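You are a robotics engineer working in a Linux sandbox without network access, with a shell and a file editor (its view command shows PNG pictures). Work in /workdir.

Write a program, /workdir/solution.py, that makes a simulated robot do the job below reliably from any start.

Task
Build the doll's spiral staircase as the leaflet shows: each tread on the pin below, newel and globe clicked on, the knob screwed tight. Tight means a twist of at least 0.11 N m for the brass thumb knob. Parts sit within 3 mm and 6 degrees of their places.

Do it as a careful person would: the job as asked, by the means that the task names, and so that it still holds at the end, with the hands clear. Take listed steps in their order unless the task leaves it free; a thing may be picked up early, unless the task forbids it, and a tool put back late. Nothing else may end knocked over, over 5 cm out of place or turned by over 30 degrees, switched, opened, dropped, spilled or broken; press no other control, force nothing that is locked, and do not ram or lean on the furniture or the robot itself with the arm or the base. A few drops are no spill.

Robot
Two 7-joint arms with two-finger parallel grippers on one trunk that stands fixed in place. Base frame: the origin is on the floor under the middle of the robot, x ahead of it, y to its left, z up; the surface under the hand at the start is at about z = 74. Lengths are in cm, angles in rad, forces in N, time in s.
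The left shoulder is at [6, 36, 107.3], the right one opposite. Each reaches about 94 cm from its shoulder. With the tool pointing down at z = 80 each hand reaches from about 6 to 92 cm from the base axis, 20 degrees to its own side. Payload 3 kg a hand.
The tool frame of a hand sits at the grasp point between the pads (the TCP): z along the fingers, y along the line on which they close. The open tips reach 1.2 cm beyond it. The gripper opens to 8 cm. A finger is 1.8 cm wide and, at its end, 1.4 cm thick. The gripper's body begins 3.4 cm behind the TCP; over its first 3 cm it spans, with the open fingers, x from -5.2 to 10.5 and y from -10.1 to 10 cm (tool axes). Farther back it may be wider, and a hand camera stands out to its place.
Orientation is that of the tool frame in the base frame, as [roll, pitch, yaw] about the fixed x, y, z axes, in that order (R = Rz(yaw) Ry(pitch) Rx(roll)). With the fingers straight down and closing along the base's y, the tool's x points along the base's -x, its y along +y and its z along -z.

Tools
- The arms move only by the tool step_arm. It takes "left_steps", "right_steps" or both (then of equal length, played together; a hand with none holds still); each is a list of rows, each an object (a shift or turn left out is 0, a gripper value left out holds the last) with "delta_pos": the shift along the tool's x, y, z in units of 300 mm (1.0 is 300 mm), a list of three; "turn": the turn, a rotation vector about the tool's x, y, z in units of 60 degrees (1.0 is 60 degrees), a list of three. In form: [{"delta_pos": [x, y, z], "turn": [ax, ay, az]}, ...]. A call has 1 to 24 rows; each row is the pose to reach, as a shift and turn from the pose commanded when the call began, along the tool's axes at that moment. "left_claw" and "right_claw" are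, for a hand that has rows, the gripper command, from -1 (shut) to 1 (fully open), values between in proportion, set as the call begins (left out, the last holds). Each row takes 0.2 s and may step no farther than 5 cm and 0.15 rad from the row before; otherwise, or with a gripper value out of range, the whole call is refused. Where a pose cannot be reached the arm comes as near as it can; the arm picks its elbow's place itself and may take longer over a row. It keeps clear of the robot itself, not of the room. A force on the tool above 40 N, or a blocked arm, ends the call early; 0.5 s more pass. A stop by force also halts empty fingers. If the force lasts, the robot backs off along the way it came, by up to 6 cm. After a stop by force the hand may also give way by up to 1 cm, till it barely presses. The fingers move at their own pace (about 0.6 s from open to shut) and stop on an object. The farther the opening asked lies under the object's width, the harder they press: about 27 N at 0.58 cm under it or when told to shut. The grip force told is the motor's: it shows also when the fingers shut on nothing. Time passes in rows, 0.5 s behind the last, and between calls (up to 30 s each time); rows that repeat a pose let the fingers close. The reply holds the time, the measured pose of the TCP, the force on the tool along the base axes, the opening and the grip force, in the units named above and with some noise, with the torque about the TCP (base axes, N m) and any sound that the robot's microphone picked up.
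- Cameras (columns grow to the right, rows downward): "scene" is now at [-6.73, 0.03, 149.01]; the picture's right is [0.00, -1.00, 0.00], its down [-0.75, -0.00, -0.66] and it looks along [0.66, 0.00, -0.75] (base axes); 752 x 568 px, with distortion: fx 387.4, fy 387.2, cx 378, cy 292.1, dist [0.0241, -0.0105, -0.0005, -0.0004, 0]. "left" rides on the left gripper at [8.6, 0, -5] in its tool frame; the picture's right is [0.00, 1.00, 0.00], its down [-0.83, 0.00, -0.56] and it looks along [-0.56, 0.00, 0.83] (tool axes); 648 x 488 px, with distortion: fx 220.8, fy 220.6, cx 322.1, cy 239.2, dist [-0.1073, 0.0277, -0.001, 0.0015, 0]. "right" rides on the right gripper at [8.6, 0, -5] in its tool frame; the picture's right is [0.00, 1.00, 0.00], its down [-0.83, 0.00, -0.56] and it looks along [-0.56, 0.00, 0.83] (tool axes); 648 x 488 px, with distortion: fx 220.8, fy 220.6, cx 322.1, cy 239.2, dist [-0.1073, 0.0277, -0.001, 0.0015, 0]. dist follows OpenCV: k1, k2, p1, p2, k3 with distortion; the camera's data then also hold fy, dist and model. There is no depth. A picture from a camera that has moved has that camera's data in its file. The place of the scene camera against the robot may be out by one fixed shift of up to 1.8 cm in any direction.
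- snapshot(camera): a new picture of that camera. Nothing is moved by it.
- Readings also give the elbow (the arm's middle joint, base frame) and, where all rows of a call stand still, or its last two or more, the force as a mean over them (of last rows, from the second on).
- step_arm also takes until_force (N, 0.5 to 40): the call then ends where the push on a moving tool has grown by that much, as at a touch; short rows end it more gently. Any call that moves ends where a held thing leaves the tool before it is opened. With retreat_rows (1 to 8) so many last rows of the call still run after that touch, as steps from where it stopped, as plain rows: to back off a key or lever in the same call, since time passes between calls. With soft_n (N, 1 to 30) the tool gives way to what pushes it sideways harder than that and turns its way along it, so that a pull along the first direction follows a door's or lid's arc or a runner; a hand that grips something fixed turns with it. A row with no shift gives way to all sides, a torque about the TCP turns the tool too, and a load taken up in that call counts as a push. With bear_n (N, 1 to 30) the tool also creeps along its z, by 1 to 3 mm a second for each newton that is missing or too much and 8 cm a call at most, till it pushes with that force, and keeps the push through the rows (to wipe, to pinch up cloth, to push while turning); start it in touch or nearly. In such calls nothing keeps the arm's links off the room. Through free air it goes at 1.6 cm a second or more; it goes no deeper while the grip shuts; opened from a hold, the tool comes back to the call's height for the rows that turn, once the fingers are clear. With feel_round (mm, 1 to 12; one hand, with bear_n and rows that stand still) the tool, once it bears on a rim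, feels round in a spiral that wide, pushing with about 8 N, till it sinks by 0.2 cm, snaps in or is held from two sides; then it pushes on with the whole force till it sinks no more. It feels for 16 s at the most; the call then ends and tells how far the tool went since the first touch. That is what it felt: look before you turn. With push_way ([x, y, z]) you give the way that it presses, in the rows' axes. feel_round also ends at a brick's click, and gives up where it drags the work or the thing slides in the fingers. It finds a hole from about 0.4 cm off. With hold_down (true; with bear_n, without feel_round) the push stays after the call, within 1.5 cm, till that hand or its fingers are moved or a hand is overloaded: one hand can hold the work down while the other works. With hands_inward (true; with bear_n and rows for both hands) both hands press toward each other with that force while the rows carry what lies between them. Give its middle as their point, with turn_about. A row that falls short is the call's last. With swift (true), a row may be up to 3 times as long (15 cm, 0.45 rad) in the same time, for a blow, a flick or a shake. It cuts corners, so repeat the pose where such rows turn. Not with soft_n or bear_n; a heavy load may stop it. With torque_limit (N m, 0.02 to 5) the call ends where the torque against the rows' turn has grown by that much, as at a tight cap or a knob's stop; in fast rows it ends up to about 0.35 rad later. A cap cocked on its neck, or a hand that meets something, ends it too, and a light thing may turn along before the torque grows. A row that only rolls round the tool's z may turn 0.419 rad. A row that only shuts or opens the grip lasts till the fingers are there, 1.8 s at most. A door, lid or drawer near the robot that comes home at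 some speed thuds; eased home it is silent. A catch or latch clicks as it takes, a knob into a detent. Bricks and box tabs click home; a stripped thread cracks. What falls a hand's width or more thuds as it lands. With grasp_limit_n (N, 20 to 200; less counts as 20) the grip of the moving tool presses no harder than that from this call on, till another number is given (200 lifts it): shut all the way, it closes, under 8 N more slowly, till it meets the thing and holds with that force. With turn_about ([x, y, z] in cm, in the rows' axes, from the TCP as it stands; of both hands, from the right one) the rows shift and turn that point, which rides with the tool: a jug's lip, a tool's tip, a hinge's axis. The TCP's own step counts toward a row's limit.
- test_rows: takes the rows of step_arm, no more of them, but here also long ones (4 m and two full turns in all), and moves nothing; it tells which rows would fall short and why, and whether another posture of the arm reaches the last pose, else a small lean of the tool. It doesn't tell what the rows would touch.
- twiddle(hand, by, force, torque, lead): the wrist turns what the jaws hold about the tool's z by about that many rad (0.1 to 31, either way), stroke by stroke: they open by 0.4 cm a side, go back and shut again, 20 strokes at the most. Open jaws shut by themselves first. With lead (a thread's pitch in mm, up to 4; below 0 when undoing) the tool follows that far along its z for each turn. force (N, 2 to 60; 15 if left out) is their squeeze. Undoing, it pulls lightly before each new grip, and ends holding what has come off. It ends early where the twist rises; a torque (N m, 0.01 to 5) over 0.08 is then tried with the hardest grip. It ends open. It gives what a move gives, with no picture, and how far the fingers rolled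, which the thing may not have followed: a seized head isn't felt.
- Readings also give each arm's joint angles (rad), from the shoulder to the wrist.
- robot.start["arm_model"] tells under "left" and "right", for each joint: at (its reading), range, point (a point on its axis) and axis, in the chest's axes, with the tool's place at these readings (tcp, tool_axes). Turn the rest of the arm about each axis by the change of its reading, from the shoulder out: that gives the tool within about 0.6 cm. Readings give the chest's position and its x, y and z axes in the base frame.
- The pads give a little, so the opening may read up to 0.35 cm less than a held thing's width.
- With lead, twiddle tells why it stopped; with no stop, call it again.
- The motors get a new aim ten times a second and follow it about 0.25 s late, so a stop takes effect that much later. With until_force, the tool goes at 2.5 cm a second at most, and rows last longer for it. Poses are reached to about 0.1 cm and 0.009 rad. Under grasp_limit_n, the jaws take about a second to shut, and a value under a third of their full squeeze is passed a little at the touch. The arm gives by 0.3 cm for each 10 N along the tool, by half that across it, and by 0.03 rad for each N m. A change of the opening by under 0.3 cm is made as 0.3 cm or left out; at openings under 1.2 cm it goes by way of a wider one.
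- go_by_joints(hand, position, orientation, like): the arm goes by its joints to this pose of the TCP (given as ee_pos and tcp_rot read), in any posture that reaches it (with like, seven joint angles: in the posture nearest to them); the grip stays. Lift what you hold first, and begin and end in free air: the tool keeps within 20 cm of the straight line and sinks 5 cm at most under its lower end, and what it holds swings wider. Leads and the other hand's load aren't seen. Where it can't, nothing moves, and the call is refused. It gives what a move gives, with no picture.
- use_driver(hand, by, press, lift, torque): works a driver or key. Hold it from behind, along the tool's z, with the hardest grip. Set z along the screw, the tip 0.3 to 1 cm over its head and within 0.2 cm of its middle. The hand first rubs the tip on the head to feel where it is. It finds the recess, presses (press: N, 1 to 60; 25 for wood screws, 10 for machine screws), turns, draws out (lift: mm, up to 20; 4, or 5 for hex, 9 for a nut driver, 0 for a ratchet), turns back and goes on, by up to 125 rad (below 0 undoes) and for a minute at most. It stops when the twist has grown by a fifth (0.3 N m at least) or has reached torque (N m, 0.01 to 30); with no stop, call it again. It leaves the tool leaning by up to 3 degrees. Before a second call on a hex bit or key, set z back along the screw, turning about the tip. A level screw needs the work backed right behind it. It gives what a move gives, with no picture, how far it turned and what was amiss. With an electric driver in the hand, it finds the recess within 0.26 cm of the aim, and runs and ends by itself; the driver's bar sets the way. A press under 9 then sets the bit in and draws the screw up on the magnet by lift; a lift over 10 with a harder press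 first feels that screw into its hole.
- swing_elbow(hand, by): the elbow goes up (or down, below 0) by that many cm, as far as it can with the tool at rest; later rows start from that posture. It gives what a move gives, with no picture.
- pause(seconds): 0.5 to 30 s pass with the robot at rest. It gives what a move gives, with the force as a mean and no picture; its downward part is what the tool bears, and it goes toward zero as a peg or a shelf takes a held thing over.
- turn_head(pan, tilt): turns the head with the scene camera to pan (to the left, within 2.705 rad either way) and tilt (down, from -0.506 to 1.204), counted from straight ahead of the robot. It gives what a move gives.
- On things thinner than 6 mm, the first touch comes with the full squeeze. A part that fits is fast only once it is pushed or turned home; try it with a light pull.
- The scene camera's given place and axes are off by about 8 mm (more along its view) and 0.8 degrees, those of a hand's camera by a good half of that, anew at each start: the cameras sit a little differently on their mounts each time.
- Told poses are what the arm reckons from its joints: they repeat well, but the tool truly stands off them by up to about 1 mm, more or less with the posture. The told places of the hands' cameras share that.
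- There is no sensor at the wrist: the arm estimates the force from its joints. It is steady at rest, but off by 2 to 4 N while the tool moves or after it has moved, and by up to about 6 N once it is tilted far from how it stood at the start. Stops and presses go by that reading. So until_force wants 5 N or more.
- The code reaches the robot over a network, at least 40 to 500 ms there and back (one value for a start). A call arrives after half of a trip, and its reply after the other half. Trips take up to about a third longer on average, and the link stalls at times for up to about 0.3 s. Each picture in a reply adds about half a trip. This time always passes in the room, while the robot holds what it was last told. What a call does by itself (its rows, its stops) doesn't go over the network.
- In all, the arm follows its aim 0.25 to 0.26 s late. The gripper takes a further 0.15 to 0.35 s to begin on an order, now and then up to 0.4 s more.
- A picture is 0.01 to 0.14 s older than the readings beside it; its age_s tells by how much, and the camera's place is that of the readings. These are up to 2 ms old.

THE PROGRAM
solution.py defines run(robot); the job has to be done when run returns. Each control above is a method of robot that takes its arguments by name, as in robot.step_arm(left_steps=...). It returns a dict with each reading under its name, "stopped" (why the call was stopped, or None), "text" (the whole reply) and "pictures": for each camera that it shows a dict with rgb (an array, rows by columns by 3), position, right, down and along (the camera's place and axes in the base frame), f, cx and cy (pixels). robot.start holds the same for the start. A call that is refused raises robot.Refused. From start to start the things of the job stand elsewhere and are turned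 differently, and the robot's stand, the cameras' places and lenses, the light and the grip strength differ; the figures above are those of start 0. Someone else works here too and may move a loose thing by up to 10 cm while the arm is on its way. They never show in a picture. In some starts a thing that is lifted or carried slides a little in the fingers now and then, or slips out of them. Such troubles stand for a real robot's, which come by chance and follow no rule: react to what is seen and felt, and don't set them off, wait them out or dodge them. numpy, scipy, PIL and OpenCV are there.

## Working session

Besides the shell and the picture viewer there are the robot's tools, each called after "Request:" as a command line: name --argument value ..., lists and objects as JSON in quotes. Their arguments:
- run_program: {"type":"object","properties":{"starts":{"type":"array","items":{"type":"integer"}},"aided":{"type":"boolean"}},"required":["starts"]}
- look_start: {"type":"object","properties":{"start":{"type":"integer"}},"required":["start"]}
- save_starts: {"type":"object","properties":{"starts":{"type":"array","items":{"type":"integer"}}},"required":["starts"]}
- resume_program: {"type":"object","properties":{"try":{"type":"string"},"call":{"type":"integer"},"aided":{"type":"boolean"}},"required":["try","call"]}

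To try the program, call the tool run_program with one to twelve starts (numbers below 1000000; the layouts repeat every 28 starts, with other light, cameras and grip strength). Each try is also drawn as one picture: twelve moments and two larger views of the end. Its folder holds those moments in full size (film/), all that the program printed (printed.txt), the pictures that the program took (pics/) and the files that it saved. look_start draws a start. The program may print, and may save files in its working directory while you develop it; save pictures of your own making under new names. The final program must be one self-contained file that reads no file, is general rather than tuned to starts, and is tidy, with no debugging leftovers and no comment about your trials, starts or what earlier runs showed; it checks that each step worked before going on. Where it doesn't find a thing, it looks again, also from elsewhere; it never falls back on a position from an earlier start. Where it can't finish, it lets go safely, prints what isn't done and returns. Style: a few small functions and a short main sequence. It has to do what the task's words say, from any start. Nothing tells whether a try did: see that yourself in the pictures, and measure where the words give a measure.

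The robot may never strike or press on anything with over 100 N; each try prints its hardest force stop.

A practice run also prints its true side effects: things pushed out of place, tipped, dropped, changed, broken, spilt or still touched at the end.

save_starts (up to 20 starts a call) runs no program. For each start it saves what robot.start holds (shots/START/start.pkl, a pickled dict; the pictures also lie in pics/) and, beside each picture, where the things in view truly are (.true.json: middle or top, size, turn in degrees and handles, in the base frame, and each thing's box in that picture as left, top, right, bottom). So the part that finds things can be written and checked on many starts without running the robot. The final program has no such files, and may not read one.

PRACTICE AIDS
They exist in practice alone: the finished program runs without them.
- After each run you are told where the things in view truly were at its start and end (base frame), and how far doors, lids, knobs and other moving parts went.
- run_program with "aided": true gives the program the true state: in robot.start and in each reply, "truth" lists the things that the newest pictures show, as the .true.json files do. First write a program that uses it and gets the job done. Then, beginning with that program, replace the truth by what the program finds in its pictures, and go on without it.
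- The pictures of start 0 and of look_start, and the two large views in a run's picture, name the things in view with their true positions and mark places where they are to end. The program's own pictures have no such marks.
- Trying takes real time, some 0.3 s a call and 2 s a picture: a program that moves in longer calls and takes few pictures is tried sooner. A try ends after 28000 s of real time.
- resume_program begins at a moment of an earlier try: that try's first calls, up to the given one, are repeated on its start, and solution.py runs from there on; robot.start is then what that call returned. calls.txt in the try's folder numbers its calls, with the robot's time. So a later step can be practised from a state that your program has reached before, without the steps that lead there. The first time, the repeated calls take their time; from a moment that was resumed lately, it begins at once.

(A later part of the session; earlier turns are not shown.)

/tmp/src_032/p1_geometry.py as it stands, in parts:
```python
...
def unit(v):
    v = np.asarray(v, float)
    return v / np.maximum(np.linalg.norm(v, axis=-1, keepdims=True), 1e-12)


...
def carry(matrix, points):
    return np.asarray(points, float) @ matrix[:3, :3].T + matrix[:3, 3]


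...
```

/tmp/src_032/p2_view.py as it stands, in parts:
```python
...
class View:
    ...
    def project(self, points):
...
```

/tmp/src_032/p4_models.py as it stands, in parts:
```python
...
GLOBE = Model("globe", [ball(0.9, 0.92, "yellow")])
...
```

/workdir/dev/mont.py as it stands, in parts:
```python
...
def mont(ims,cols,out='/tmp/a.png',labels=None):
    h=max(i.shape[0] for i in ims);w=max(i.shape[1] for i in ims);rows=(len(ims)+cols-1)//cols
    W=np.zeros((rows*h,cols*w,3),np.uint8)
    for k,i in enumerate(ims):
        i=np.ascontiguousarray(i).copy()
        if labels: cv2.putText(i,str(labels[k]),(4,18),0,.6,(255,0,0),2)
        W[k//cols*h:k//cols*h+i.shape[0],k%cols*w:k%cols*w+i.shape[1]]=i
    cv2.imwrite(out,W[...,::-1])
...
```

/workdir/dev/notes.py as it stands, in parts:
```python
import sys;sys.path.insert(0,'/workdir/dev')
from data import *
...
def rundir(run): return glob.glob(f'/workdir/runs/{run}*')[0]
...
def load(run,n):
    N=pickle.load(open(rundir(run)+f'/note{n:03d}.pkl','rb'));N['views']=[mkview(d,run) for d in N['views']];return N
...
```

```bash
cd /workdir; OMP_NUM_THREADS=1 python dev/notes.py 032_start76 -w 7 9 10 11 13 15 17 18; tail -c +11000 runs/032_start68/printed.txt | head -c 3000
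```

```text
 [0. 0. 0.] [0. 0. 0.] q 0.04 w [-7.11, 2.63, 7.08, -2.8, 0.6, 99.5] g 1.48
   STOP 370 step_arm stopped in row 11 (left 
[56] c371 hold globe d [0. 0. 0.] [0. 0. 0.] q 0.02 w [-7.71, 2.54, 6.3, -0.3, 0.1, 100.3] g 1.48
   SOUND 373 ['heard: thud']
   TROUBLE c374 the globe does not click on
the globe does not click on; looking again
   TROUBLE c376 no room to set the globe down
   STOP 377 step_arm stopped in row 8 (left h
   FLOOR c423 [74.94 -7.9 ] 0.4
STOCK c423 lacks [] col[63.1, 3.7, 76.0] tre[59.4, -26.6, 78.7] tre[69.3, -26.6, 78.7] kno[69.5, 10.2, 76.3] tre[75.5, 16.0, 78.7] tre[76.6, -29.6, 78.7] tre[57.2, 23.7, 78.8] tre[67.8, 21.8, 78.7] tre[62.3, -36.7, 78.7] tre[81.7, -38.6, 78.7] tre[55.9, -1.8, 78.7] tre[56.3, 11.0, 78.7] glo[87.0, -9.2, 75.0]L78 lan[81.2, -48.6, 78.5]L9 tre[86.6, 25.2, 78.7]
   TROUBLE c423 the fingers cannot get at the globe
the fingers cannot get at the globe; looking again
   SWING 442 off [ 0.01 -0.   -0.01 -0.    0.02  0.   -0.01] q2 0.79 dt 2.0
   SWING 443 off [ 0.   -0.   -0.   -0.    0.01 -0.   -0.  ] q2 0.82 dt 1.8
   SWING 465 off [-0.01  0.    0.01  0.   -0.01  0.    0.01] q2 0.63 dt 1.8
STOCK c499 lacks [] col[63.1, 3.7, 76.0] kno[69.5, 10.2, 76.3] tre[62.3, -36.7, 78.7] tre[69.2, -26.6, 78.7] tre[75.5, 16.0, 78.7] tre[67.8, 21.8, 78.7] tre[59.4, -26.6, 78.7] tre[76.6, -29.6, 78.7] tre[81.6, -38.6, 78.7] tre[55.9, -1.8, 78.7] tre[57.2, 23.7, 78.7] tre[56.3, 11.0, 78.8] tre[86.6, 25.2, 78.7] glo[87.0, -9.2, 74.9]L78 lan[81.2, -48.6, 78.5]L9
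   TROUBLE c499 the fingers cannot get at the globe
the fingers cannot get at the globe; looking again
STOCK c573 lacks [] col[63.1, 3.7, 76.0] tre[75.5, 15.9, 78.7] tre[62.3, -36.7, 78.7] tre[67.8, 21.8, 78.7] kno[69.5, 10.1, 76.3] tre[69.2, -26.6, 78.7] tre[59.5, -26.6, 78.7] tre[76.6, -29.6, 78.7] tre[81.6, -38.6, 78.7] tre[55.9, -1.8, 78.8] tre[57.2, 23.7, 78.7] tre[56.3, 11.0, 78.8] glo[87.0, -9.2, 74.9]L84 tre[86.7, 25.2, 78.7] lan[81.2, -48.5, 78.5]L9
   TROUBLE c573 the fingers cannot get at the globe
the fingers cannot get at the globe; looking again
STOCK c615 lacks [] col[63.1, 3.7, 76.0] kno[69.5, 10.1, 76.3] tre[59.4, -26.6, 78.7] tre[75.5, 16.0, 78.7] tre[69.2, -26.6, 78.7] tre[76.6, -29.6, 78.7] tre[67.8, 21.8, 78.7] tre[57.2, 23.7, 78.8] tre[62.3, -36.7, 78.7] tre[55.9, -1.8, 78.7] tre[81.6, -38.6, 78.7] tre[56.3, 11.0, 78.7] glo[87.0, -9.2, 74.9]L78 lan[81.2, -48.5, 78.5]L9 tre[86.6, 25.2, 78.7]
   TROUBLE c615 the fingers cannot get at the globe
the fingers cannot get at the globe; looking again
STOCK c657 lacks [] col[63.1, 3.7, 76.0] tre[76.6, -29.6, 78.7] kno[69.5, 10.1, 76.3] tre[59.4, -26.6, 78.7] tre[57.2, 23.7, 78.8] tre[75.5, 15.9, 78.7] tre[62.3, -36.7, 78.7] tre[69.3, -26.6, 78.7] tre[67.8, 21.8, 78.7] tre[81.6, -38.6, 78.7] tre[55.9, -1.8, 78.7] tre[56.3, 11.0, 78.8] glo[87.0, -9.2, 74.9]L84 tre[86.6, 25.2, 78.7] lan[81.3, -48.6, 78.5]L9
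   TROUBLE c657 the fingers cannot get at the globe
the fingers cannot get at the globe; looking aga
```

View /tmp/a.png

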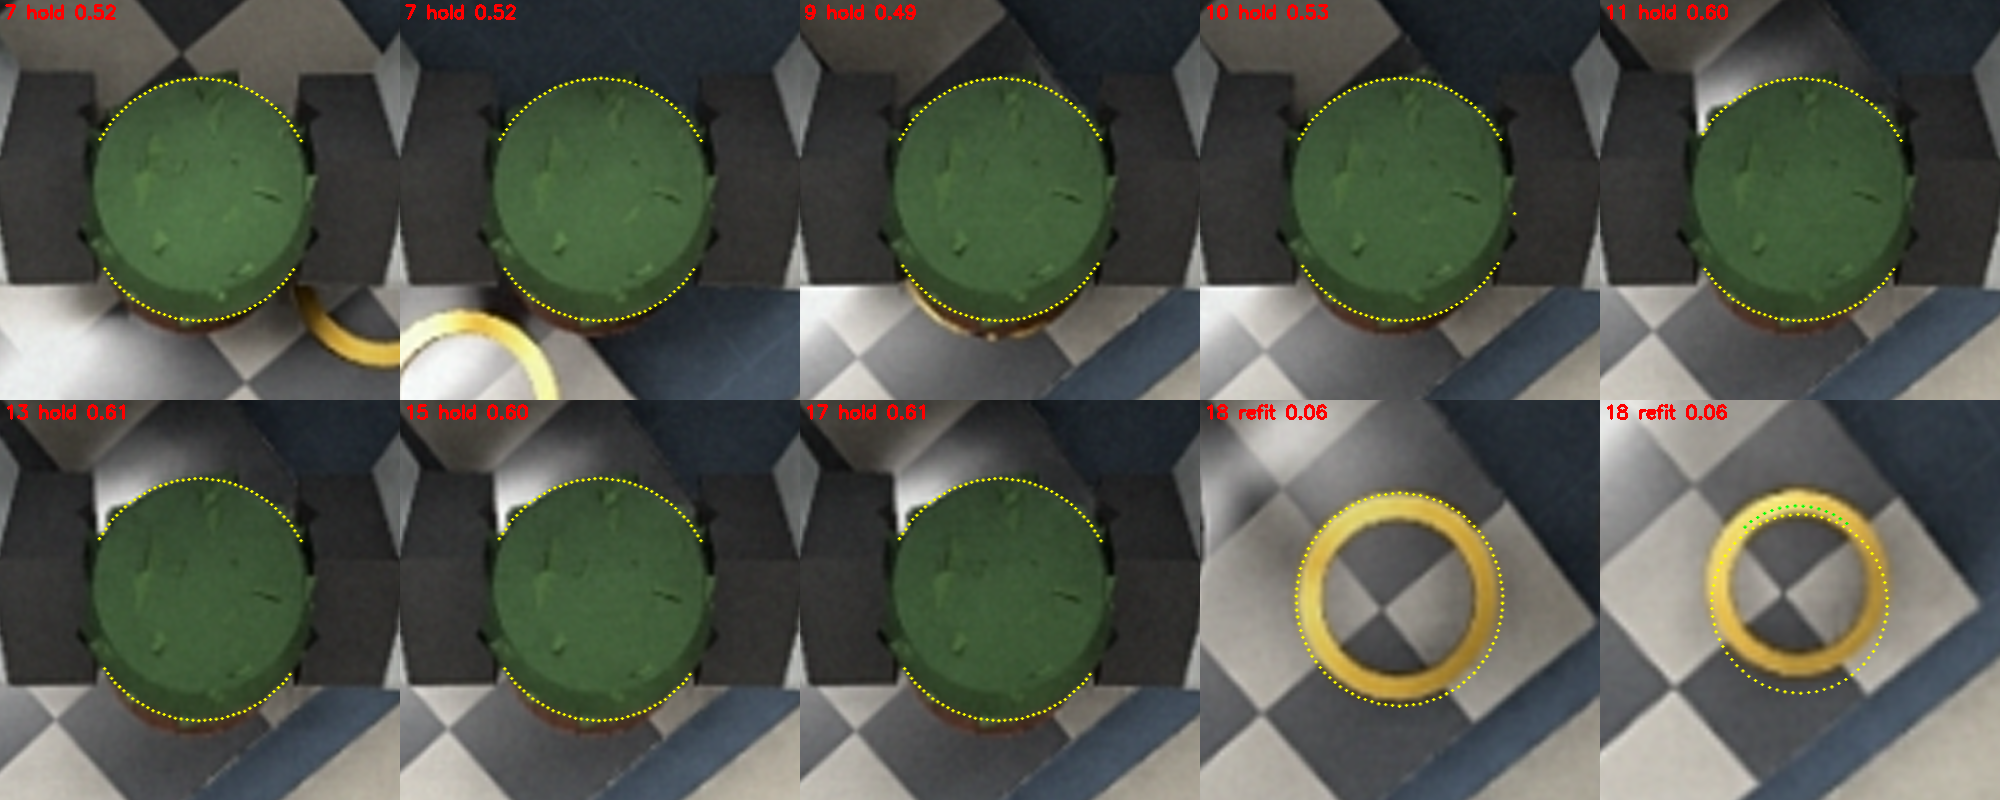

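```bash
cd /workdir; OMP_NUM_THREADS=1 python dev/notes.py 032_start68 -w -s 26 28 30 32 34 36 38 40 41 45 47 51 53 54 55 56
```

```text
(no output)
```

View /tmp/a.png

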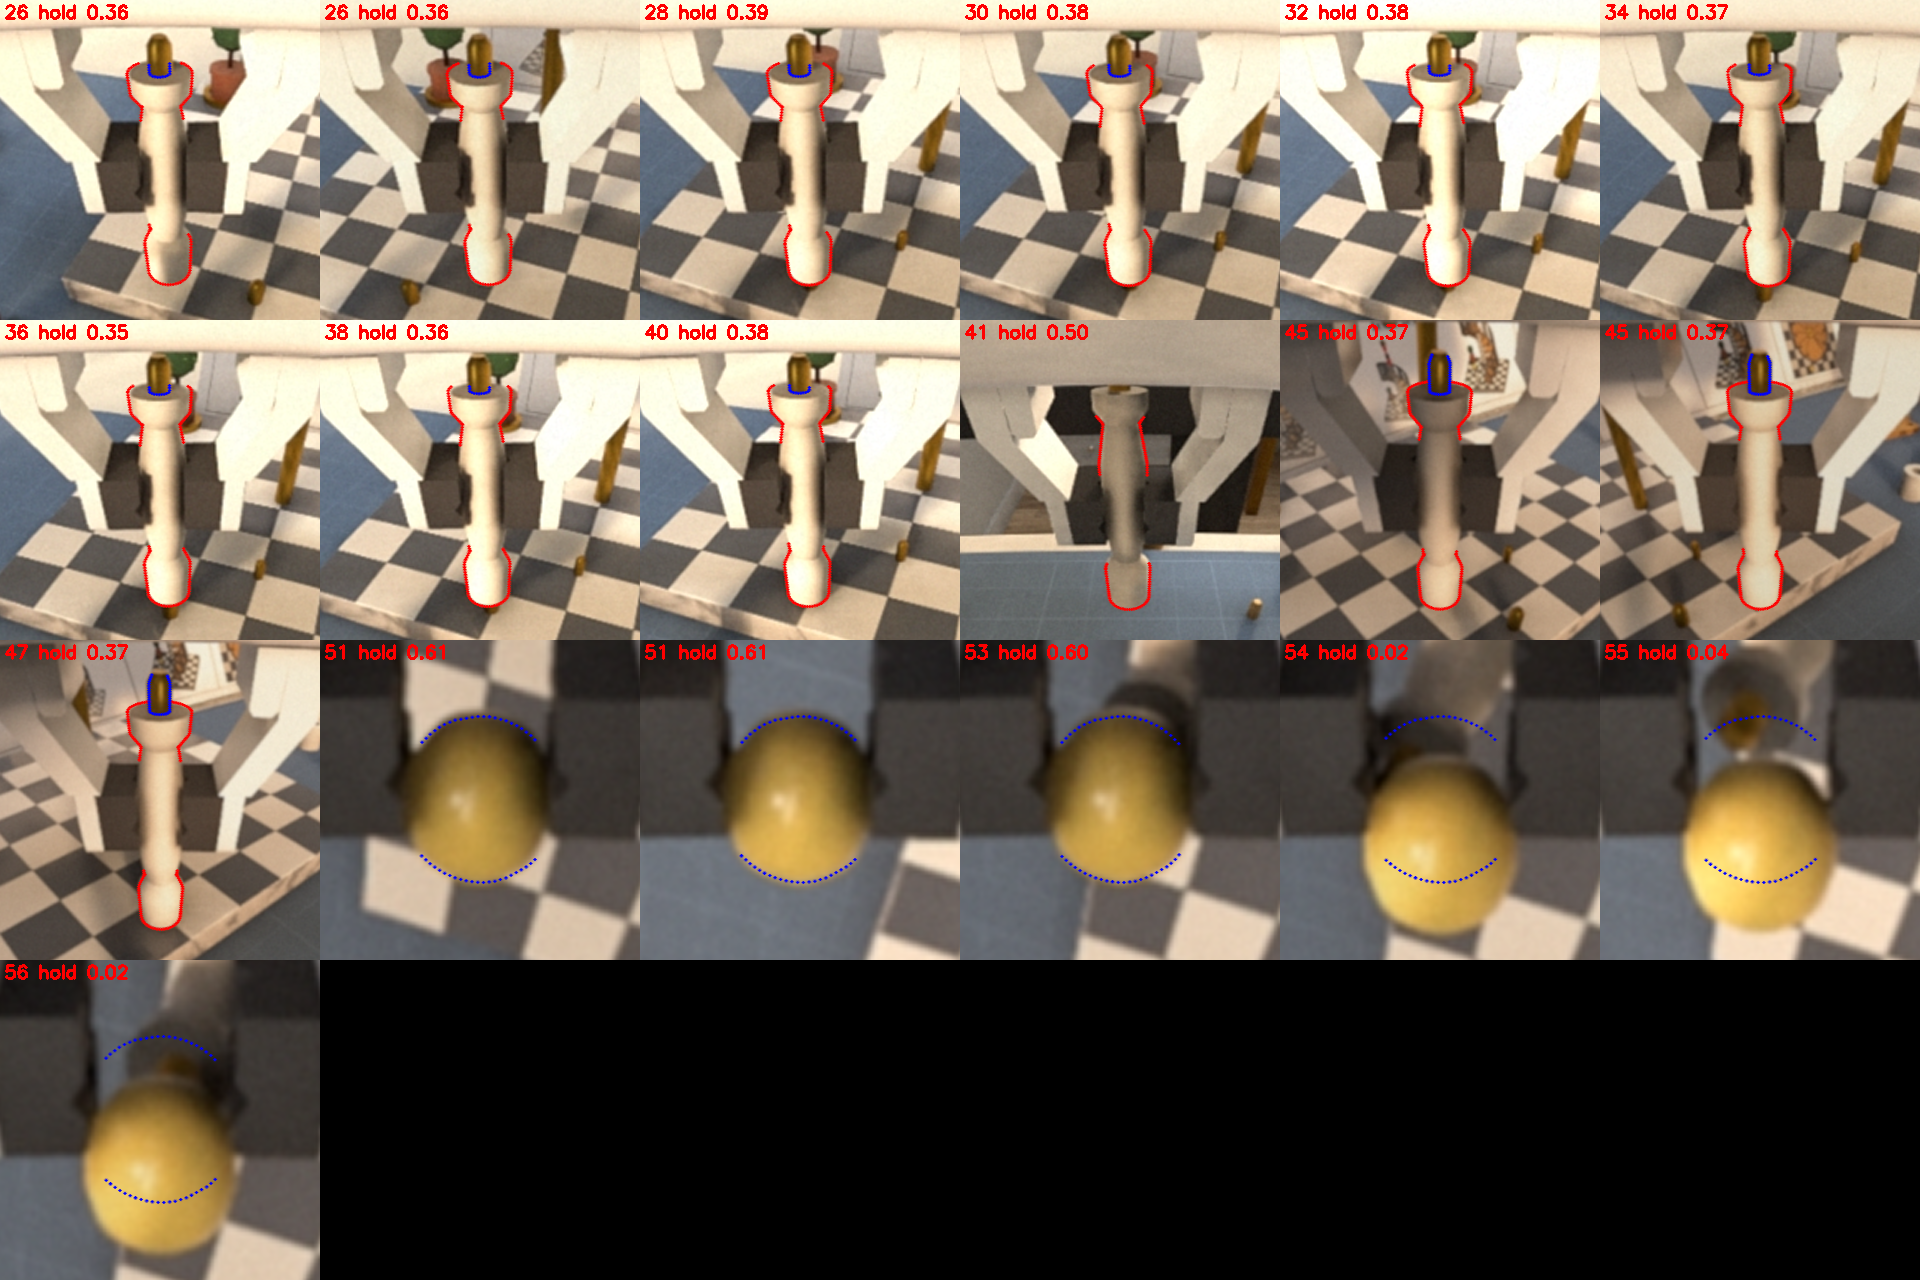

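```bash
cd /workdir; awk '/^PLAN.*globe/{f=1} f&&/^PLAN.*tread z0.0/{exit} f' runs/032_start86/printed.txt | grep -v SWING | cut -c1-200 | head -90
```

```text
PLAN c126 globe z6.3 right waist 15 score 1.75 from [43.1 11.1 74.1] lean 0 (1s)
[16] c145 refit globe at [43.03 11.11 74.07] [0.  0.  2.6] d [-0.03  0.01 -0.  ] [ 0.  -0.   4.4] q 0.66
[17] c149 refit globe at [43.03 11.1  74.07] [0. 0. 2.] d [-0. -0.  0.] [-0.   0.  -0.6] q 0.44
[18] c156 hold globe d [-0.01 -0.07  0.03] [-0. -0. -0.] q 0.48 w [-7.92, 5.69, 7.78, 0.3, -0.2, -40.1] g 1.51
[19] c156 look_at_guide newel at [57.69  4.62 76.4 ] [ 0. -0. -0.] d [-0.05 -0.01  0.  ] [ 0. -0. -0.] q 0.51
   STOP 159 step_arm stopped in row 7 (right 
[20] c160 hold globe d [-0.01 -0.03  0.03] [ 0. -0. -0.] q 0.44 w [-7.69, 2.63, 6.98, 0.1, -0.1, -40.2] g 1.51
   STOP 161 step_arm stopped in row 2 (right hand): it sank and bears again, or is held from two sides; the commanded pose is now the measured one
   FELT 161 ['the right tool went since the first touch: [0.98, -1.57, -5.07]'] [58.54  3.19 80.19] 1.51
[21] c162 hold globe d [ 0.    0.03 -0.01] [-0. -0.  0.] q 0.52 w [-6.75, 1.13, 1.9, 2.4, 0.3, -40.6] g 1.51
[22] c164 hold globe d [-0.    0.    0.02] [ 0. -0. -0.] q 0.47 w [-6.76, 1.16, 3.03, 2.4, 0.3, -40.6] g 1.51
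   STOP 165 step_arm stopped in row 6 (right 
[23] c166 hold globe d [ 0.    0.01 -0.02] [-0. -0. -0.] q 0.50 w [-6.78, 1.24, 3.55, 1.9, 0.2, -40.7] g 1.51
   FELT 167 ['the right tool went since the first touch: [0.83, -1.19, -0.34]'] [59.34  2.18 79.83] 1.51
[24] c168 hold globe d [-0.01 -0.01  0.03] [ 0. -0.  0.] q 0.53 w [-5.96, 0.09, 1.51, 1.8, 0.3, -40.6] g 1.51
[25] c170 hold globe d [ 0.01 -0.02 -0.03] [ 0. -0.  0.] q 0.50 w [-5.93, 0.16, 2.73, 1.7, 0.2, -40.6] g 1.51
   STOP 172 step_arm stopped in row 7 (right 
[26] c173 hold globe d [-0.01  0.02  0.04] [ 0. -0.  0.] q 0.53 w [-7.75, 2.63, 6.97, -0.3, 0.1, -39.8] g 1.51
   STOP 174 step_arm stopped in row 2 (right hand): it sank and bears again, or is held from two sides; the commanded pose is now the measured one
   FELT 174 ['the right tool went since the first touch: [-0.08, -1.03, -0.6]'] [57.49  3.78 84.69] 1.49
[27] c175 hold globe d [ 0.01  0.   -0.03] [ 0. -0.  0.] q 0.49 w [-7.78, 1.67, 6.39, 1.1, -0.7, -39.8] g 1.49
[28] c177 hold globe d [ 0.   -0.01 -0.01] [ 0. -0.  0.] q 0.56 w [-7.67, 1.73, 7.54, 1.1, -0.7, -39.8] g 1.51
   TROUBLE c177 the globe does not find its way on
the globe does not find its way on; looking again
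[29] c182 hold globe d [-0.01  0.02  0.05] [ 0. -0. -0.] q 0.53 w [-11.05, -24.05, 0.6, 0.0, 0.0, -0.2] g 1.49
   STOP 183 step_arm stopped in row 16 (right
[30] c188 refit globe at [ 54.49 -22.69  76.14] [-75.8 -68.3  55.5] d [ 0.04 -0.73  1.14] [-71.5 -72.8  -5.1] q 0.55
STOCK c233 lacks [] col[50.5, 10.0, 76.0] glo[53.9, -22.0, 75.9]L96 kno[60.2, 30.1, 76.3] tre[49.2, -8.6, 78.7] tre[60.2, 21.3, 78.7] tre[70.3, 21.0, 78.7] tre[56.9, -29.4, 78.7] tre[59.1, -15.5, 78.7
PLAN c233 globe z6.3 STOPOVER tread left rail 30 score 2.10 from [ 61.3 -18.1  75. ] lean 0 (13s)
[31] c239 refit tread at [ 61.18 -18.07  75.  ] [  0.1  -0.2 105.1] d [-0.07  0.01  0.01] [ 0.1 -0.2  0.2] q 0.59
[32] c242 refit tread at [ 61.18 -18.1   75.04] [  0.1  -0.2 105. ] d [-0.   -0.04  0.05] [ 0.1 -0.1 -0.1] q 0.56
[33] c251 hold tread d [0.15 0.16 0.01] [ 0.2 -1.3 -2.8] q 0.53 w [-18.59, 25.27, 0.61, 0.5, 1.3, 2.7] g 0.36
   STOP 252 step_arm stopped in row 16 (left 
[34] c257 refit tread at [46.96 27.4  75.03] [-0.   0.   0.3] d [ 0.13 -0.13  0.03] [-0.   0.   0.3] q 0.57
PLAN c257 globe z6.3 left ball 0 score 0.45 from [ 54.5 -22.7  76. ] lean 96 (15s)
[35] c275 refit globe at [ 54.52 -22.62  76.02] [-68.3 -75.8  57.3] d [0.05 0.04 0.05] [-1.4 -7.1  6.6] q 0.67
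[36] c277 refit globe at [ 54.52 -22.63  76.01] [-68.3 -75.8  55.5] d [-0.   -0.01 -0.  ] [-4.4  3.9 -1.3] q 0.51
[37] c283 hold globe d [ 0.05 -0.03  0.  ] [-0.  0. -0.] q 0.40 w [-6.21, 0.02, 7.88, 0.1, -0.1, -149.9] g 1.53
   FLOOR c283 [65.24  2.02] 0.2
[38] c283 look_at_guide newel at [57.52  4.56 76.39] [0.  0.  0.2] d [ 0.02 -0.04 -0.01] [0. 0. 0.] q 0.41
   STOP 286 step_arm stopped in row 10 (left 
[39] c287 hold globe d [ 0.01 -0.01  0.  ] [-0.  0. -0.] q 0.38 w [-7.67, 2.56, 6.37, 0.0, -0.0, -149.9] g 1.53
   TROUBLE c290 the globe does not click on
the globe does not click on; looking again
   TROUBLE c292 no room to set the globe down
   STOP 293 step_arm stopped in row 11 (left 
   FLOOR c343 [65.48  1.98] 0.1
STOCK c343 lacks [] glo[57.7, 4.6, 83.7] col[50.6, 10.0, 76.0] kno[60.2, 30.1, 76.3] tre[49.2, -8.6, 78.7] tre[50.0, 28.8, 78.8] tre[60.2, 21.3, 78.7] tre[70.3, 21.0, 78.7] tre[56.9, -29.4, 78.7] tre[
PLAN c343 globe z6.3 right waist 0 score 2.05 from [57.7  4.6 82.7] lean 0 (2s)
[40] c363 refit globe at [57.68  4.62 82.74] [ 0.  -0.  -1.1] d [-0.03  0.02 -0.  ] [ 0.   0.  -1.8] q 0.64
[41] c365 refit globe at [57.69  4.61 82.74] [-0.  -0.  -5.1] d [ 0.01 -0.01 -0.  ] [-0. -0. -4.] q 0.47
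[42] c370 hold globe d [0.   0.05 0.04] [ 0.  0. -0.] q 0.55 w [-9.67, 0.29, 7.78, 0.0, -0.1, -40.3] g 1.51
[43] c370 look_at_guide newel at [57.69  4.6  76.4 ] [ 0.  -0.   0.1] d [-0.02 -0.01  0.01] [ 0. -0.  0.] q 0.55
[44] c374 hold globe d [-0.   -0.02  0.05] [-0.  0.  0.] q 0.47 w [-7.69, 2.62, 6.27, -0.0, -0.1, -39.8] g 1.51
   SOUND 375 ['heard: snap']
STATE call 381 time 830.5
```

```bash
cd /workdir; for r in runs/028_* runs/031_* runs/032_*; do echo $r; grep -E "^PLAN.* globe |refit globe|FELT|snap" $r/printed.txt | grep -v strokes | cut -c1-150 | head -8; done 2>/dev/null | grep -E "runs/|globe z6.3" | head -60
```

```text
runs/028_start31
PLAN c102 globe z6.3 right waist 0 score 1.46 from [43.7  6.8 74.9] lean 0 (2s)
runs/028_start33
PLAN c107 globe z6.3 right waist 0 score 2.04 from [ 58.1 -17.4  75. ] lean 0 (0s)
runs/028_start35
PLAN c97 globe z6.3 left waist 0 score 2.00 from [55.1 -7.4 74.9] lean 0 (1s)
runs/028_start38
PLAN c101 globe z6.3 right waist 0 score 2.05 from [48.1  9.6 75. ] lean 0 (7s)
PLAN c161 globe z6.3 STOPOVER knob right waist 0 score 1.47 from [38.3 32.8 74.6] lean 37 (4s)
PLAN c185 globe z6.3 left waist 0 score 2.02 from [48.1  9.6 75. ] lean 0 (7s)
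runs/031_start40
PLAN c131 globe z6.3 right waist 0 score 2.02 from [ 53. -13.  74.] lean 0 (2s)
runs/031_start42
PLAN c304 globe z6.3 right waist -15 score 1.55 from [ 69.  -39.3  74.9] lean 0 (6s)
PLAN c357 globe z6.3 right waist 15 score 1.55 from [ 69.  -39.3  74.9] lean 0 (6s)
runs/031_start48
runs/031_start51
PLAN c92 globe z6.3 right waist 0 score 2.02 from [42.  -8.9 75. ] lean 0 (2s)
runs/031_start53
runs/031_start58
PLAN c126 globe z6.3 right waist 0 score 1.83 from [43.  11.1 74. ] lean 0 (1s)
PLAN c222 globe z6.3 left waist 0 score 2.07 from [49.9  1.9 74.9] lean 0 (1s)
runs/031_start59
PLAN c99 globe z6.3 right waist 0 score 1.51 from [43.7  6.8 75. ] lean 0 (3s)
runs/031_start63
PLAN c106 globe z6.3 left waist 0 score 2.02 from [55.2 -7.4 74.9] lean 0 (2s)
PLAN c152 globe z6.3 left waist 0 score 2.00 from [61.4 -8.8 74.9] lean 0 (1s)
runs/032_start68
PLAN c316 globe z6.3 right waist 0 score 2.01 from [ 52.8 -13.1  74. ] lean 0 (1s)
PLAN c332 globe z6.3 left ball 0 score -0.00 from [ 53.7 -13.2  74.8] lean 84 (11s)
runs/032_start70
PLAN c192 globe z6.3 right waist -15 score 1.50 from [ 69.1 -39.3  75. ] lean 0 (1s)
runs/032_start73
PLAN c142 globe z6.3 right waist 0 score 2.04 from [62.1 -9.8 75. ] lean 0 (16s)
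runs/032_start76
runs/032_start79
PLAN c93 globe z6.3 right waist 0 score 2.04 from [42.1 -9.  75. ] lean 0 (1s)
runs/032_start81
PLAN c107 globe z6.3 right waist 0 score 2.05 from [ 57.2 -16.7  75. ] lean 0 (1s)
runs/032_start86
PLAN c126 globe z6.3 right waist 15 score 1.75 from [43.1 11.1 74.1] lean 0 (1s)
runs/032_start87
PLAN c177 globe z6.3 right waist 0 score 1.79 from [43.7  6.8 74.9] lean 0 (2s)
```

```bash
cd /workdir; cat > /tmp/g1.py <<'E'
import sys;sys.path.insert(0,'/workdir/dev')
from notes import *
ims=[];L=[]
for run,n in (('032_start86',17),('032_start86',36),('032_start68',50),('032_start81',None)):
    if n is None:
        import re
        n=[int(l[1:l.index(']')]) for l in open(rundir(run)+'/printed.txt') if 'refit globe' in l][1]
    N=load(run,n)
    for v in N['views']:
        c=carry(N['at'],GLOBE.middle);p=v.project(c[None])[0];r=int(1.5*220/np.linalg.norm(v.eye-c))
        x,y=int(p[0]+.5),int(p[1]+.5)
        im=cv2.resize(np.uint8(v.rgb[y-r:y+r+1,x-r:x+r+1]),(380,380),interpolation=cv2.INTER_CUBIC)
        s=380/(2*r+1)
        for pt,col in ((N['at'][:3,3],(255,0,0)),):
            q=(v.project(pt[None])[0]-[x-r-.5,y-r-.5])*s;cv2.circle(im,(int(q[0]),int(q[1])),3,col,-1)
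        ims.append(im[::-1,::-1].copy());L.append(f'{run[-2:]} {n} {unit(v.eye-c).round(1)}')
mont(ims,5,labels=L)
E
OMP_NUM_THREADS=1 python /tmp/g1.py
```

```text
(no output)
```

View /tmp/a.png

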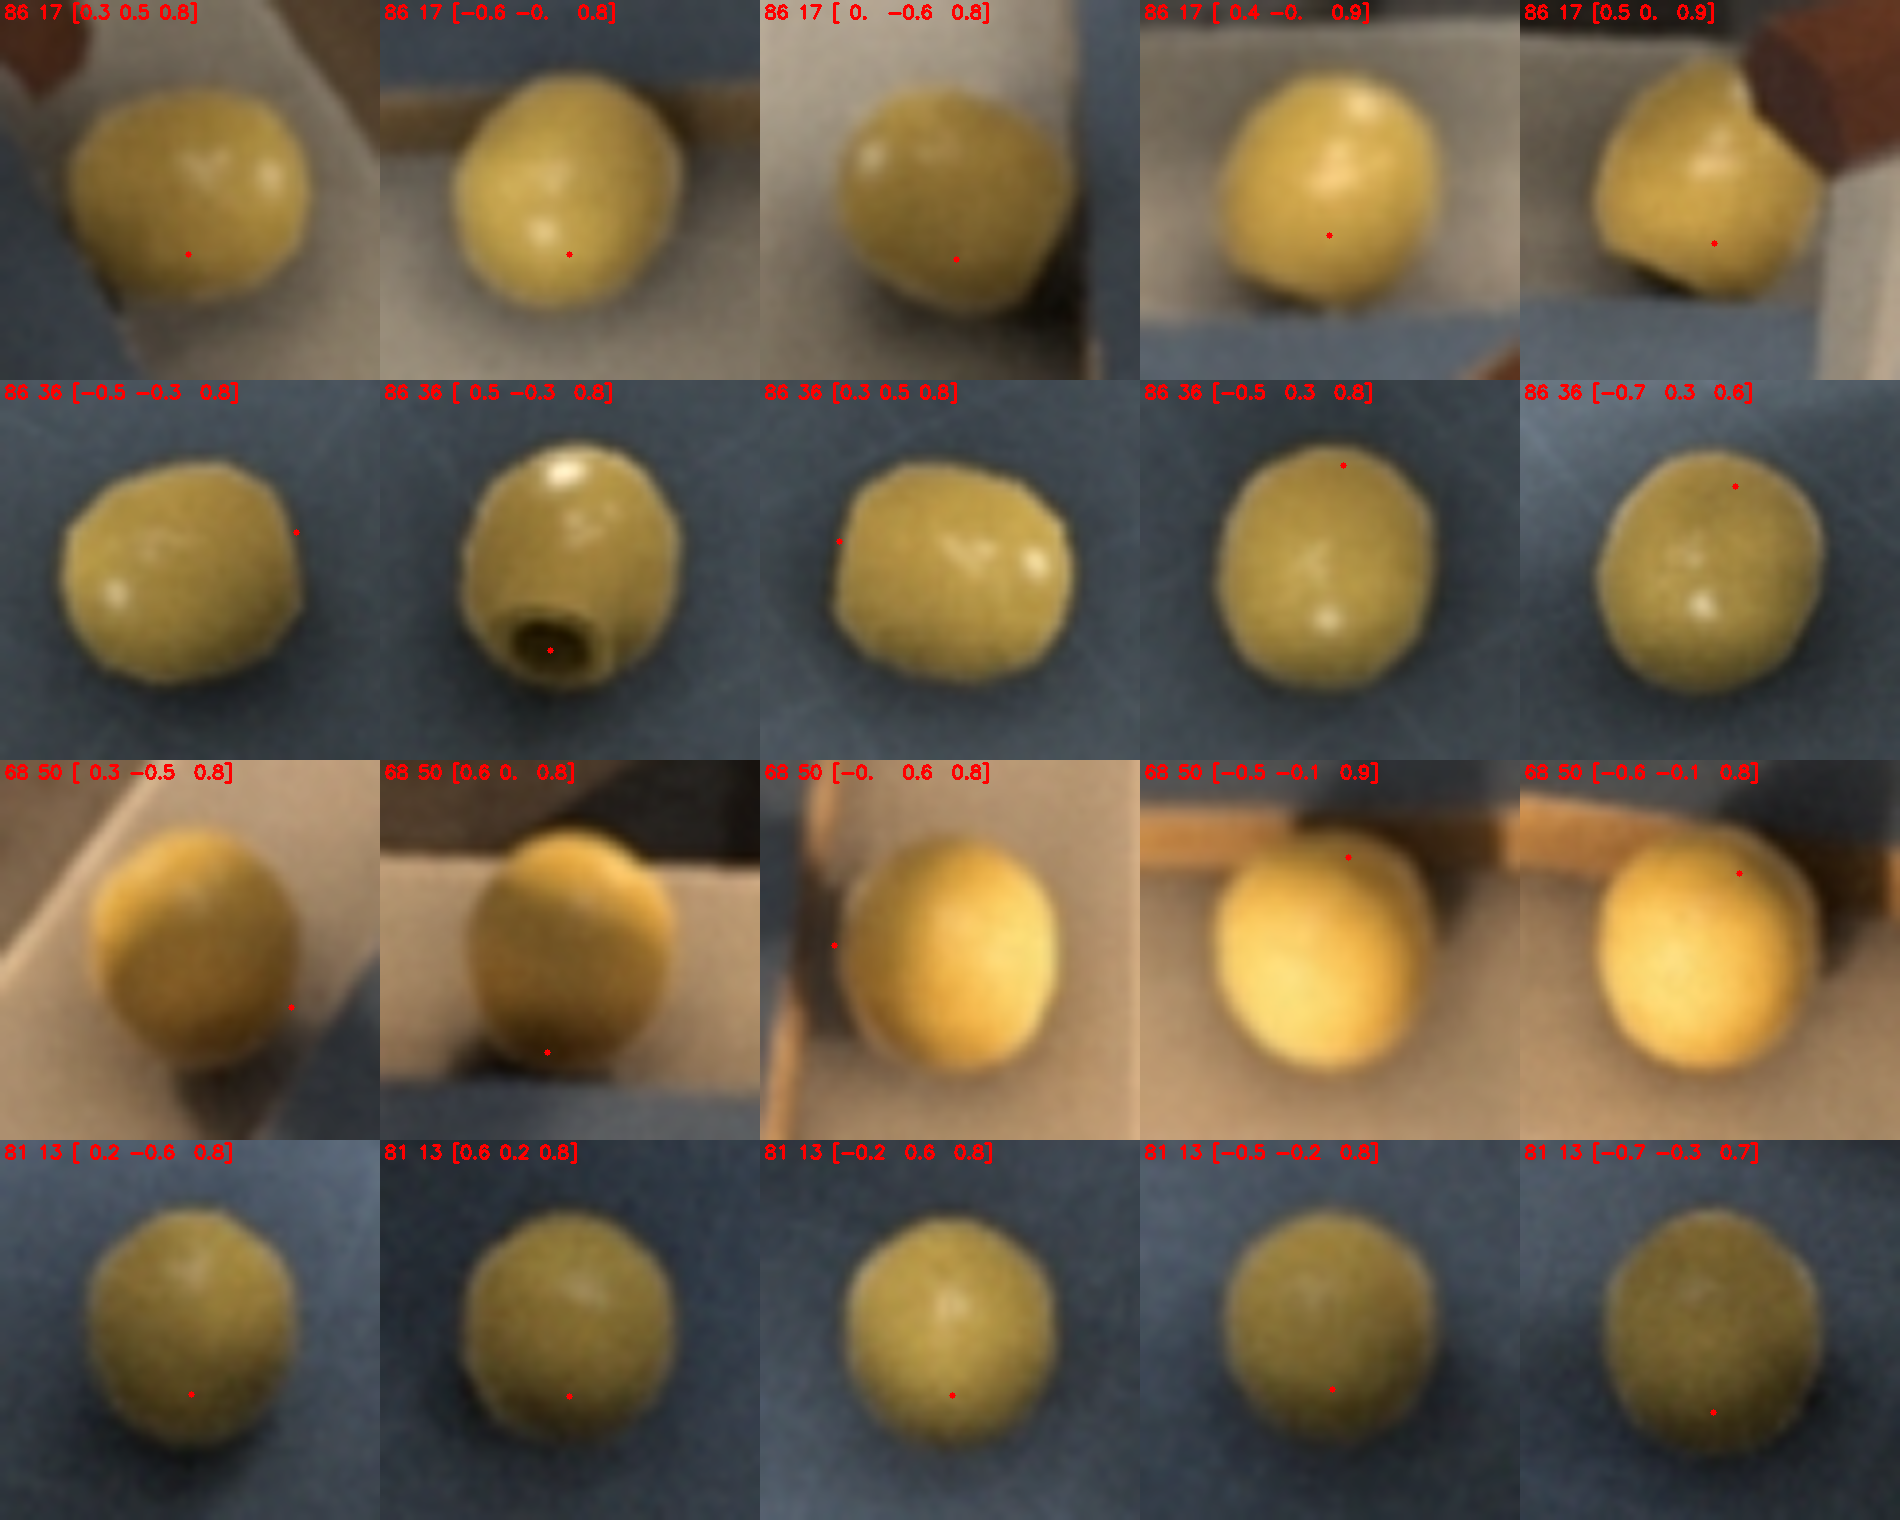

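```bash
cd /workdir; grep -E "^(PLAN|STOCK|floor|STATE)|TROUBLE" runs/032_start73/printed.txt | cut -c1-420 | head -50; cat dev/st.py
```

```text
STOCK c44 lacks [] top[54.6, -2.9, 77.6] new[58.8, -8.6, 78.5] tre[69.3, -23.4, 78.7] kno[84.4, 4.8, 76.3] tre[56.5, -24.8, 78.8] tre[78.5, 12.5, 78.7] tre[65.5, 23.7, 78.7] tre[67.4, 7.7, 78.7] col[52.4, -7.0, 74.9]L90 tre[59.4, 10.9, 78.7] tre[78.8, -25.8, 78.7] tre[54.6, 23.9, 78.7] tre[66.1, -45.1, 78.7] glo[62.1, -9.8, 75.9] tre[79.7, 22.8, 78.7] tre[54.8, -40.4, 78.7] lan[88.6, -41.1, 78.3]L10
STATE call 45 time 91.8
floor [75.414 -8.054 76.399] -0.009703561242030671
PLAN c45 topiary z0.0 STOPOVER knob left waist 35 score 0.07 from [84.4  4.8 75. ] lean 0 (17s)
PLAN c63 topiary z0.0 STOPOVER tread right hub 20 score 1.38 from [75.7 10.5 75. ] lean 0 (30s)
PLAN c84 topiary z0.0 left waist 60 score 0.94 from [54.6 -2.9 75. ] lean 0 (25s)
STATE call 113 time 279.3
PLAN c113 newel z0.0 left waist 0 score 2.67 from [58.8 -8.6 75. ] lean 0 (16s)
STATE call 142 time 342.8
PLAN c142 globe z6.3 right waist 0 score 2.04 from [62.1 -9.8 75. ] lean 0 (16s)
STATE call 178 time 422.1
PLAN c178 tread z0.0 right rail 45 score 1.71 from [ 78.8 -29.2  75. ] lean 0 (19s)
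STATE call 214 time 506.9
PLAN c214 tread z1.6 right rail 55 score 2.39 from [ 59.7 -23.6  75.1] lean 0 (20s)
STATE call 245 time 581.7
PLAN c245 tread z3.2 right rail 55 score 2.35 from [ 54.8 -43.8  75. ] lean 0 (20s)
STATE call 281 time 667.9
PLAN c281 tread z4.8 right rail 45 score 1.14 from [58.8 14.3 75. ] lean 0 (24s)
STATE call 310 time 741.4
PLAN c310 tread z6.4 right rail 55 score 2.05 from [53.3 27.1 75. ] lean 0 (19s)
STATE call 345 time 828.1
PLAN c345 tread z8.0 right rail 55 score 1.93 from [ 63.1 -46.8  75. ] lean 0 (21s)
STATE call 372 time 896.0
PLAN c372 tread z9.6 left rail 65 score 2.12 from [69.   4.7 75. ] lean 0 (19s)
STATE call 406 time 984.1
PLAN c406 tread z11.2 right rail 55 score 1.79 from [67.4 20.9 75. ] lean 0 (17s)
STATE call 442 time 1063.2
PLAN c442 tread z12.8 left rail 45 score 2.46 from [82.1 20.4 75. ] lean 0 (14s)
STATE call 473 time 1134.4
PLAN c473 tread z14.4 right rail 15 score 2.54 from [ 68.  -20.2  75. ] lean 0 (14s)
STATE call 506 time 1205.9
PLAN c506 tread z16.0 STOPOVER tread right rail 45 score 2.55 from [ 74.1 -34.9  75.1] lean 0 (24s)
PLAN c529 tread z16.0 right rail 55 score 2.55 from [ 63.  -30.6  75. ] lean 1 (16s)
STATE call 569 time 1351.3
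   TROUBLE c569 the fingers cannot get at the landing
STOCK c604 lacks [] kno[75.8, 19.1, 76.3] col[52.4, -7.0, 74.9]L89 lan[88.7, -41.1, 78.3]L9
   TROUBLE c604 the fingers cannot get at the landing
STOCK c638 lacks [] col[52.4, -7.0, 74.9]L89 kno[75.8, 19.1, 76.3] lan[88.7, -41.1, 78.3]L10
   TROUBLE c638 the fingers cannot get at the landing
STOCK c672 lacks [] kno[75.8, 19.1, 76.3] col[52.4, -7.0, 74.9]L88 lan[88.7, -41.1, 78.3]L9
   TROUBLE c672 the fingers cannot get at the landing
STOCK c706 lacks [] kno[75.8, 19.1, 76.3] col[52.4, -7.0, 74.9]L88 lan[88.7, -41.1, 78.3]L9
   TROUBLE c706 the fingers cannot get at the landing
STOCK c741 lacks [] kno[75.8, 19.1, 76.3] col[52.4, -7.0, 74.9]L89 lan[88.7, -41.1, 78.3]L10
   TROUBLE c741 the fingers cannot get at the landing
STOCK c775 lacks [] kno[75.8, 19.1, 76.3] col[52.4, -7.0, 74.9]L88 lan[88.7, -41.1, 78.3]L10
   TROUBLE c775 the fingers cannot get at the landing
   TROUBLE c775 the landing could not be put in its place
import sys;sys.path.insert(0,'/workdir/dev')
from notes import *
NAMES={m.name:m for m in KIT}
class R: pass
def state(run,call=None):
    fs=sorted(glob.glob(rundir(run)+'/state*.pkl'));f=fs[-1] if call is None else rundir(run)+'/state%03d.pkl'%call if call>=0 else fs[0]
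    st=pickle.load(open(f,'rb'));r=R();r.start=dict(pickle.load(open('/workdir/shots/0/start.pkl','rb')),arm_model=st['model']);room=Room(r);room.floor=st['floor']
    for a,(m,c) in zip(room.arms,st['arms']): a.mount,a.cast=m,c;a.pose=room.parking(a)
    room.things=[Thing(NAMES[n],p,pl) for n,p,pl in st['things']]
    room.finished=[Thing(p.model,p.pose) for p in places(room)]
    return room
def show(p): return f'{p.score:.1f}{p.arm.hand[0]}{p.grasp.tilt}'+('h' if p.grasp.kind=='hub' else '') if p else 'NONE'
```

```bash
cd /workdir; awk '/^PLAN c10[0-9] topiary|^PLAN c41 topiary|^PLAN c4. topiary/{f=1} f&&/^PLAN.*newel z0/{exit} f' runs/032_start87/printed.txt | grep -v SWING | cut -c1-170 | head -40; echo; grep -B8 -A6 "TROUBLE" runs/032_start79/printed.txt | grep -v SWING | cut -c1-200
```

```text
PLAN c43 topiary z0.0 left waist 0 score 2.03 from [ 32.9 -21.   74.1] lean 0 (2s)
[1] c50 refit topiary at [ 32.91 -20.96  74.14] [ 0.   0.  -3.5] d [-0.03  0.06  0.09] [0. 0. 0.] q 0.63
[2] c54 refit topiary at [ 32.92 -20.96  74.14] [ 0.   0.  -3.5] d [ 0. -0. -0.] [0. 0. 0.] q 0.59
[3] c61 hold topiary d [-1.09  0.03  0.03] [  0.  -13.3  -0. ] q 0.46 w [8.66, 10.59, 1.12, -2.3, -13.2, 169.9] g 2.11
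[4] c61 look_at_guide ring at [62.49 14.79 76.37] [-0. -0.  0.] d [-0.02  0.01  0.02] [-0. -0.  0.] q 0.74
   TROUBLE c61 the topiary sits too far askew in the fingers
the topiary sits too far askew in the fingers; looking again
[5] c69 hold topiary d [ 0.05 -0.03 -0.02] [0. 0. 0.] q 0.46 w [-10.98, 24.01, 0.65, -0.1, 0.0, -0.2] g 2.11
   STOP 70 step_arm stopped in row 14 (left 
[6] c75 refit topiary at [44.84 30.89 74.94] [ 0. -0.  0.] d [ 0.34 -0.08 -0.01] [ 0. -0.  0.] q 0.13
   TROUBLE c75 the topiary is not where it should be
STOCK c116 lacks [] new[38.8, 6.4, 78.5] kno[42.9, 15.6, 76.2] top[45.6, 30.7, 77.6] col[34.7, 2.9, 76.0] tre[49.3, 22.0, 78.7] tre[39.4, -11.6, 78.7] glo[43.7, 6.8, 75.8
PLAN c116 topiary z0.0 left waist 0 score 1.80 from [45.6 30.7 75. ] lean 0 (1s)
[7] c130 refit topiary at [45.57 30.72 75.05] [-0.  0. -3.] d [0.01 0.03 0.04] [-0. -0.  0.] q 0.68
[8] c132 refit topiary at [45.57 30.71 75.05] [-0. -0. -3.] d [-0. -0. -0.] [-0. -0.  0.] q 0.66
[9] c140 hold topiary d [0.01 0.01 0.01] [ 0.1  0.  -0. ] q 0.49 w [6.42, 4.84, 1.14, -0.1, -0.0, 169.7] g 2.2
[10] c140 look_at_guide ring at [62.44 14.79 76.41] [-0. -0. -0.] d [-0.07  0.01  0.06] [-0. -0. -0.] q 0.77
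   STOP 143 step_arm stopped in row 8 (left h
[11] c144 hold topiary d [-0.02  0.    0.01] [ 0. -0. -0.] q 0.45 w [6.96, 7.78, 0.09, -0.1, -0.0, 170.2] g 2.2
[12] c149 refit topiary at [62.35 14.75 76.52] [ -0.   0. 170.] d [-0.08 -0.05  0.08] [-0.  0.  0.] q 0.66
STATE call 150 time 295.9

[111] c534 refit collar at [56.25  1.95 95.62] [  0.  -0. 150.] d [ 0.04 -0.05  0.01] [ 0. -0. -0.] q 0.36
STATE call 535 time 1037.6
PLAN c535 knob z22.0 STOPOVER knob left waist 30 score 1.96 from [36.1 38.3 75. ] lean 0 (2s)
[112] c538 refit knob at [36.23 38.4  75.01] [-0.  -0.  -0.3] d [ 0.12  0.09 -0.01] [ 0.  -0.  -1.2] q 0.71
[113] c540 refit knob at [36.23 38.4  75.  ] [-0.  -0.   2.4] d [ 0.  0. -0.] [ 0.  -0.   2.7] q 0.53
[114] c545 hold knob d [-0.25 -0.04 -0.06] [  0.  -11.8   0. ] q 0.39 w [0.29, 23.99, 0.53, 2.1, -11.7, -170.0] g 2.37
   STOP 546 step_arm stopped in row 16 (left 
[115] c551 refit knob at [55.07 25.83 76.93] [   6.9 -177.   -94.7] d [-0.35 -0.09  1.92] [-119.9 -131.5    3.1] q 0.83
   TROUBLE c551 the fingers cannot get at the knob
the fingers cannot get at the knob; looking again
STOCK c584 lacks [] kno[55.0, 25.7, 76.3]
PLAN c584 knob z22.0 left waist 0 score 2.33 from [55.  25.7 75. ] lean 0 (0s)
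[116] c590 refit knob at [54.99 25.82 75.04] [-0.  -0.  -0.8] d [-0.01  0.07  0.07] [-0.  -0.  -2.7] q 0.54
[117] c592 refit knob at [54.98 25.82 75.05] [-0.  -0.  -6.2] d [-0.01  0.    0.01] [-0.  -0.  -5.5] q 0.48
```

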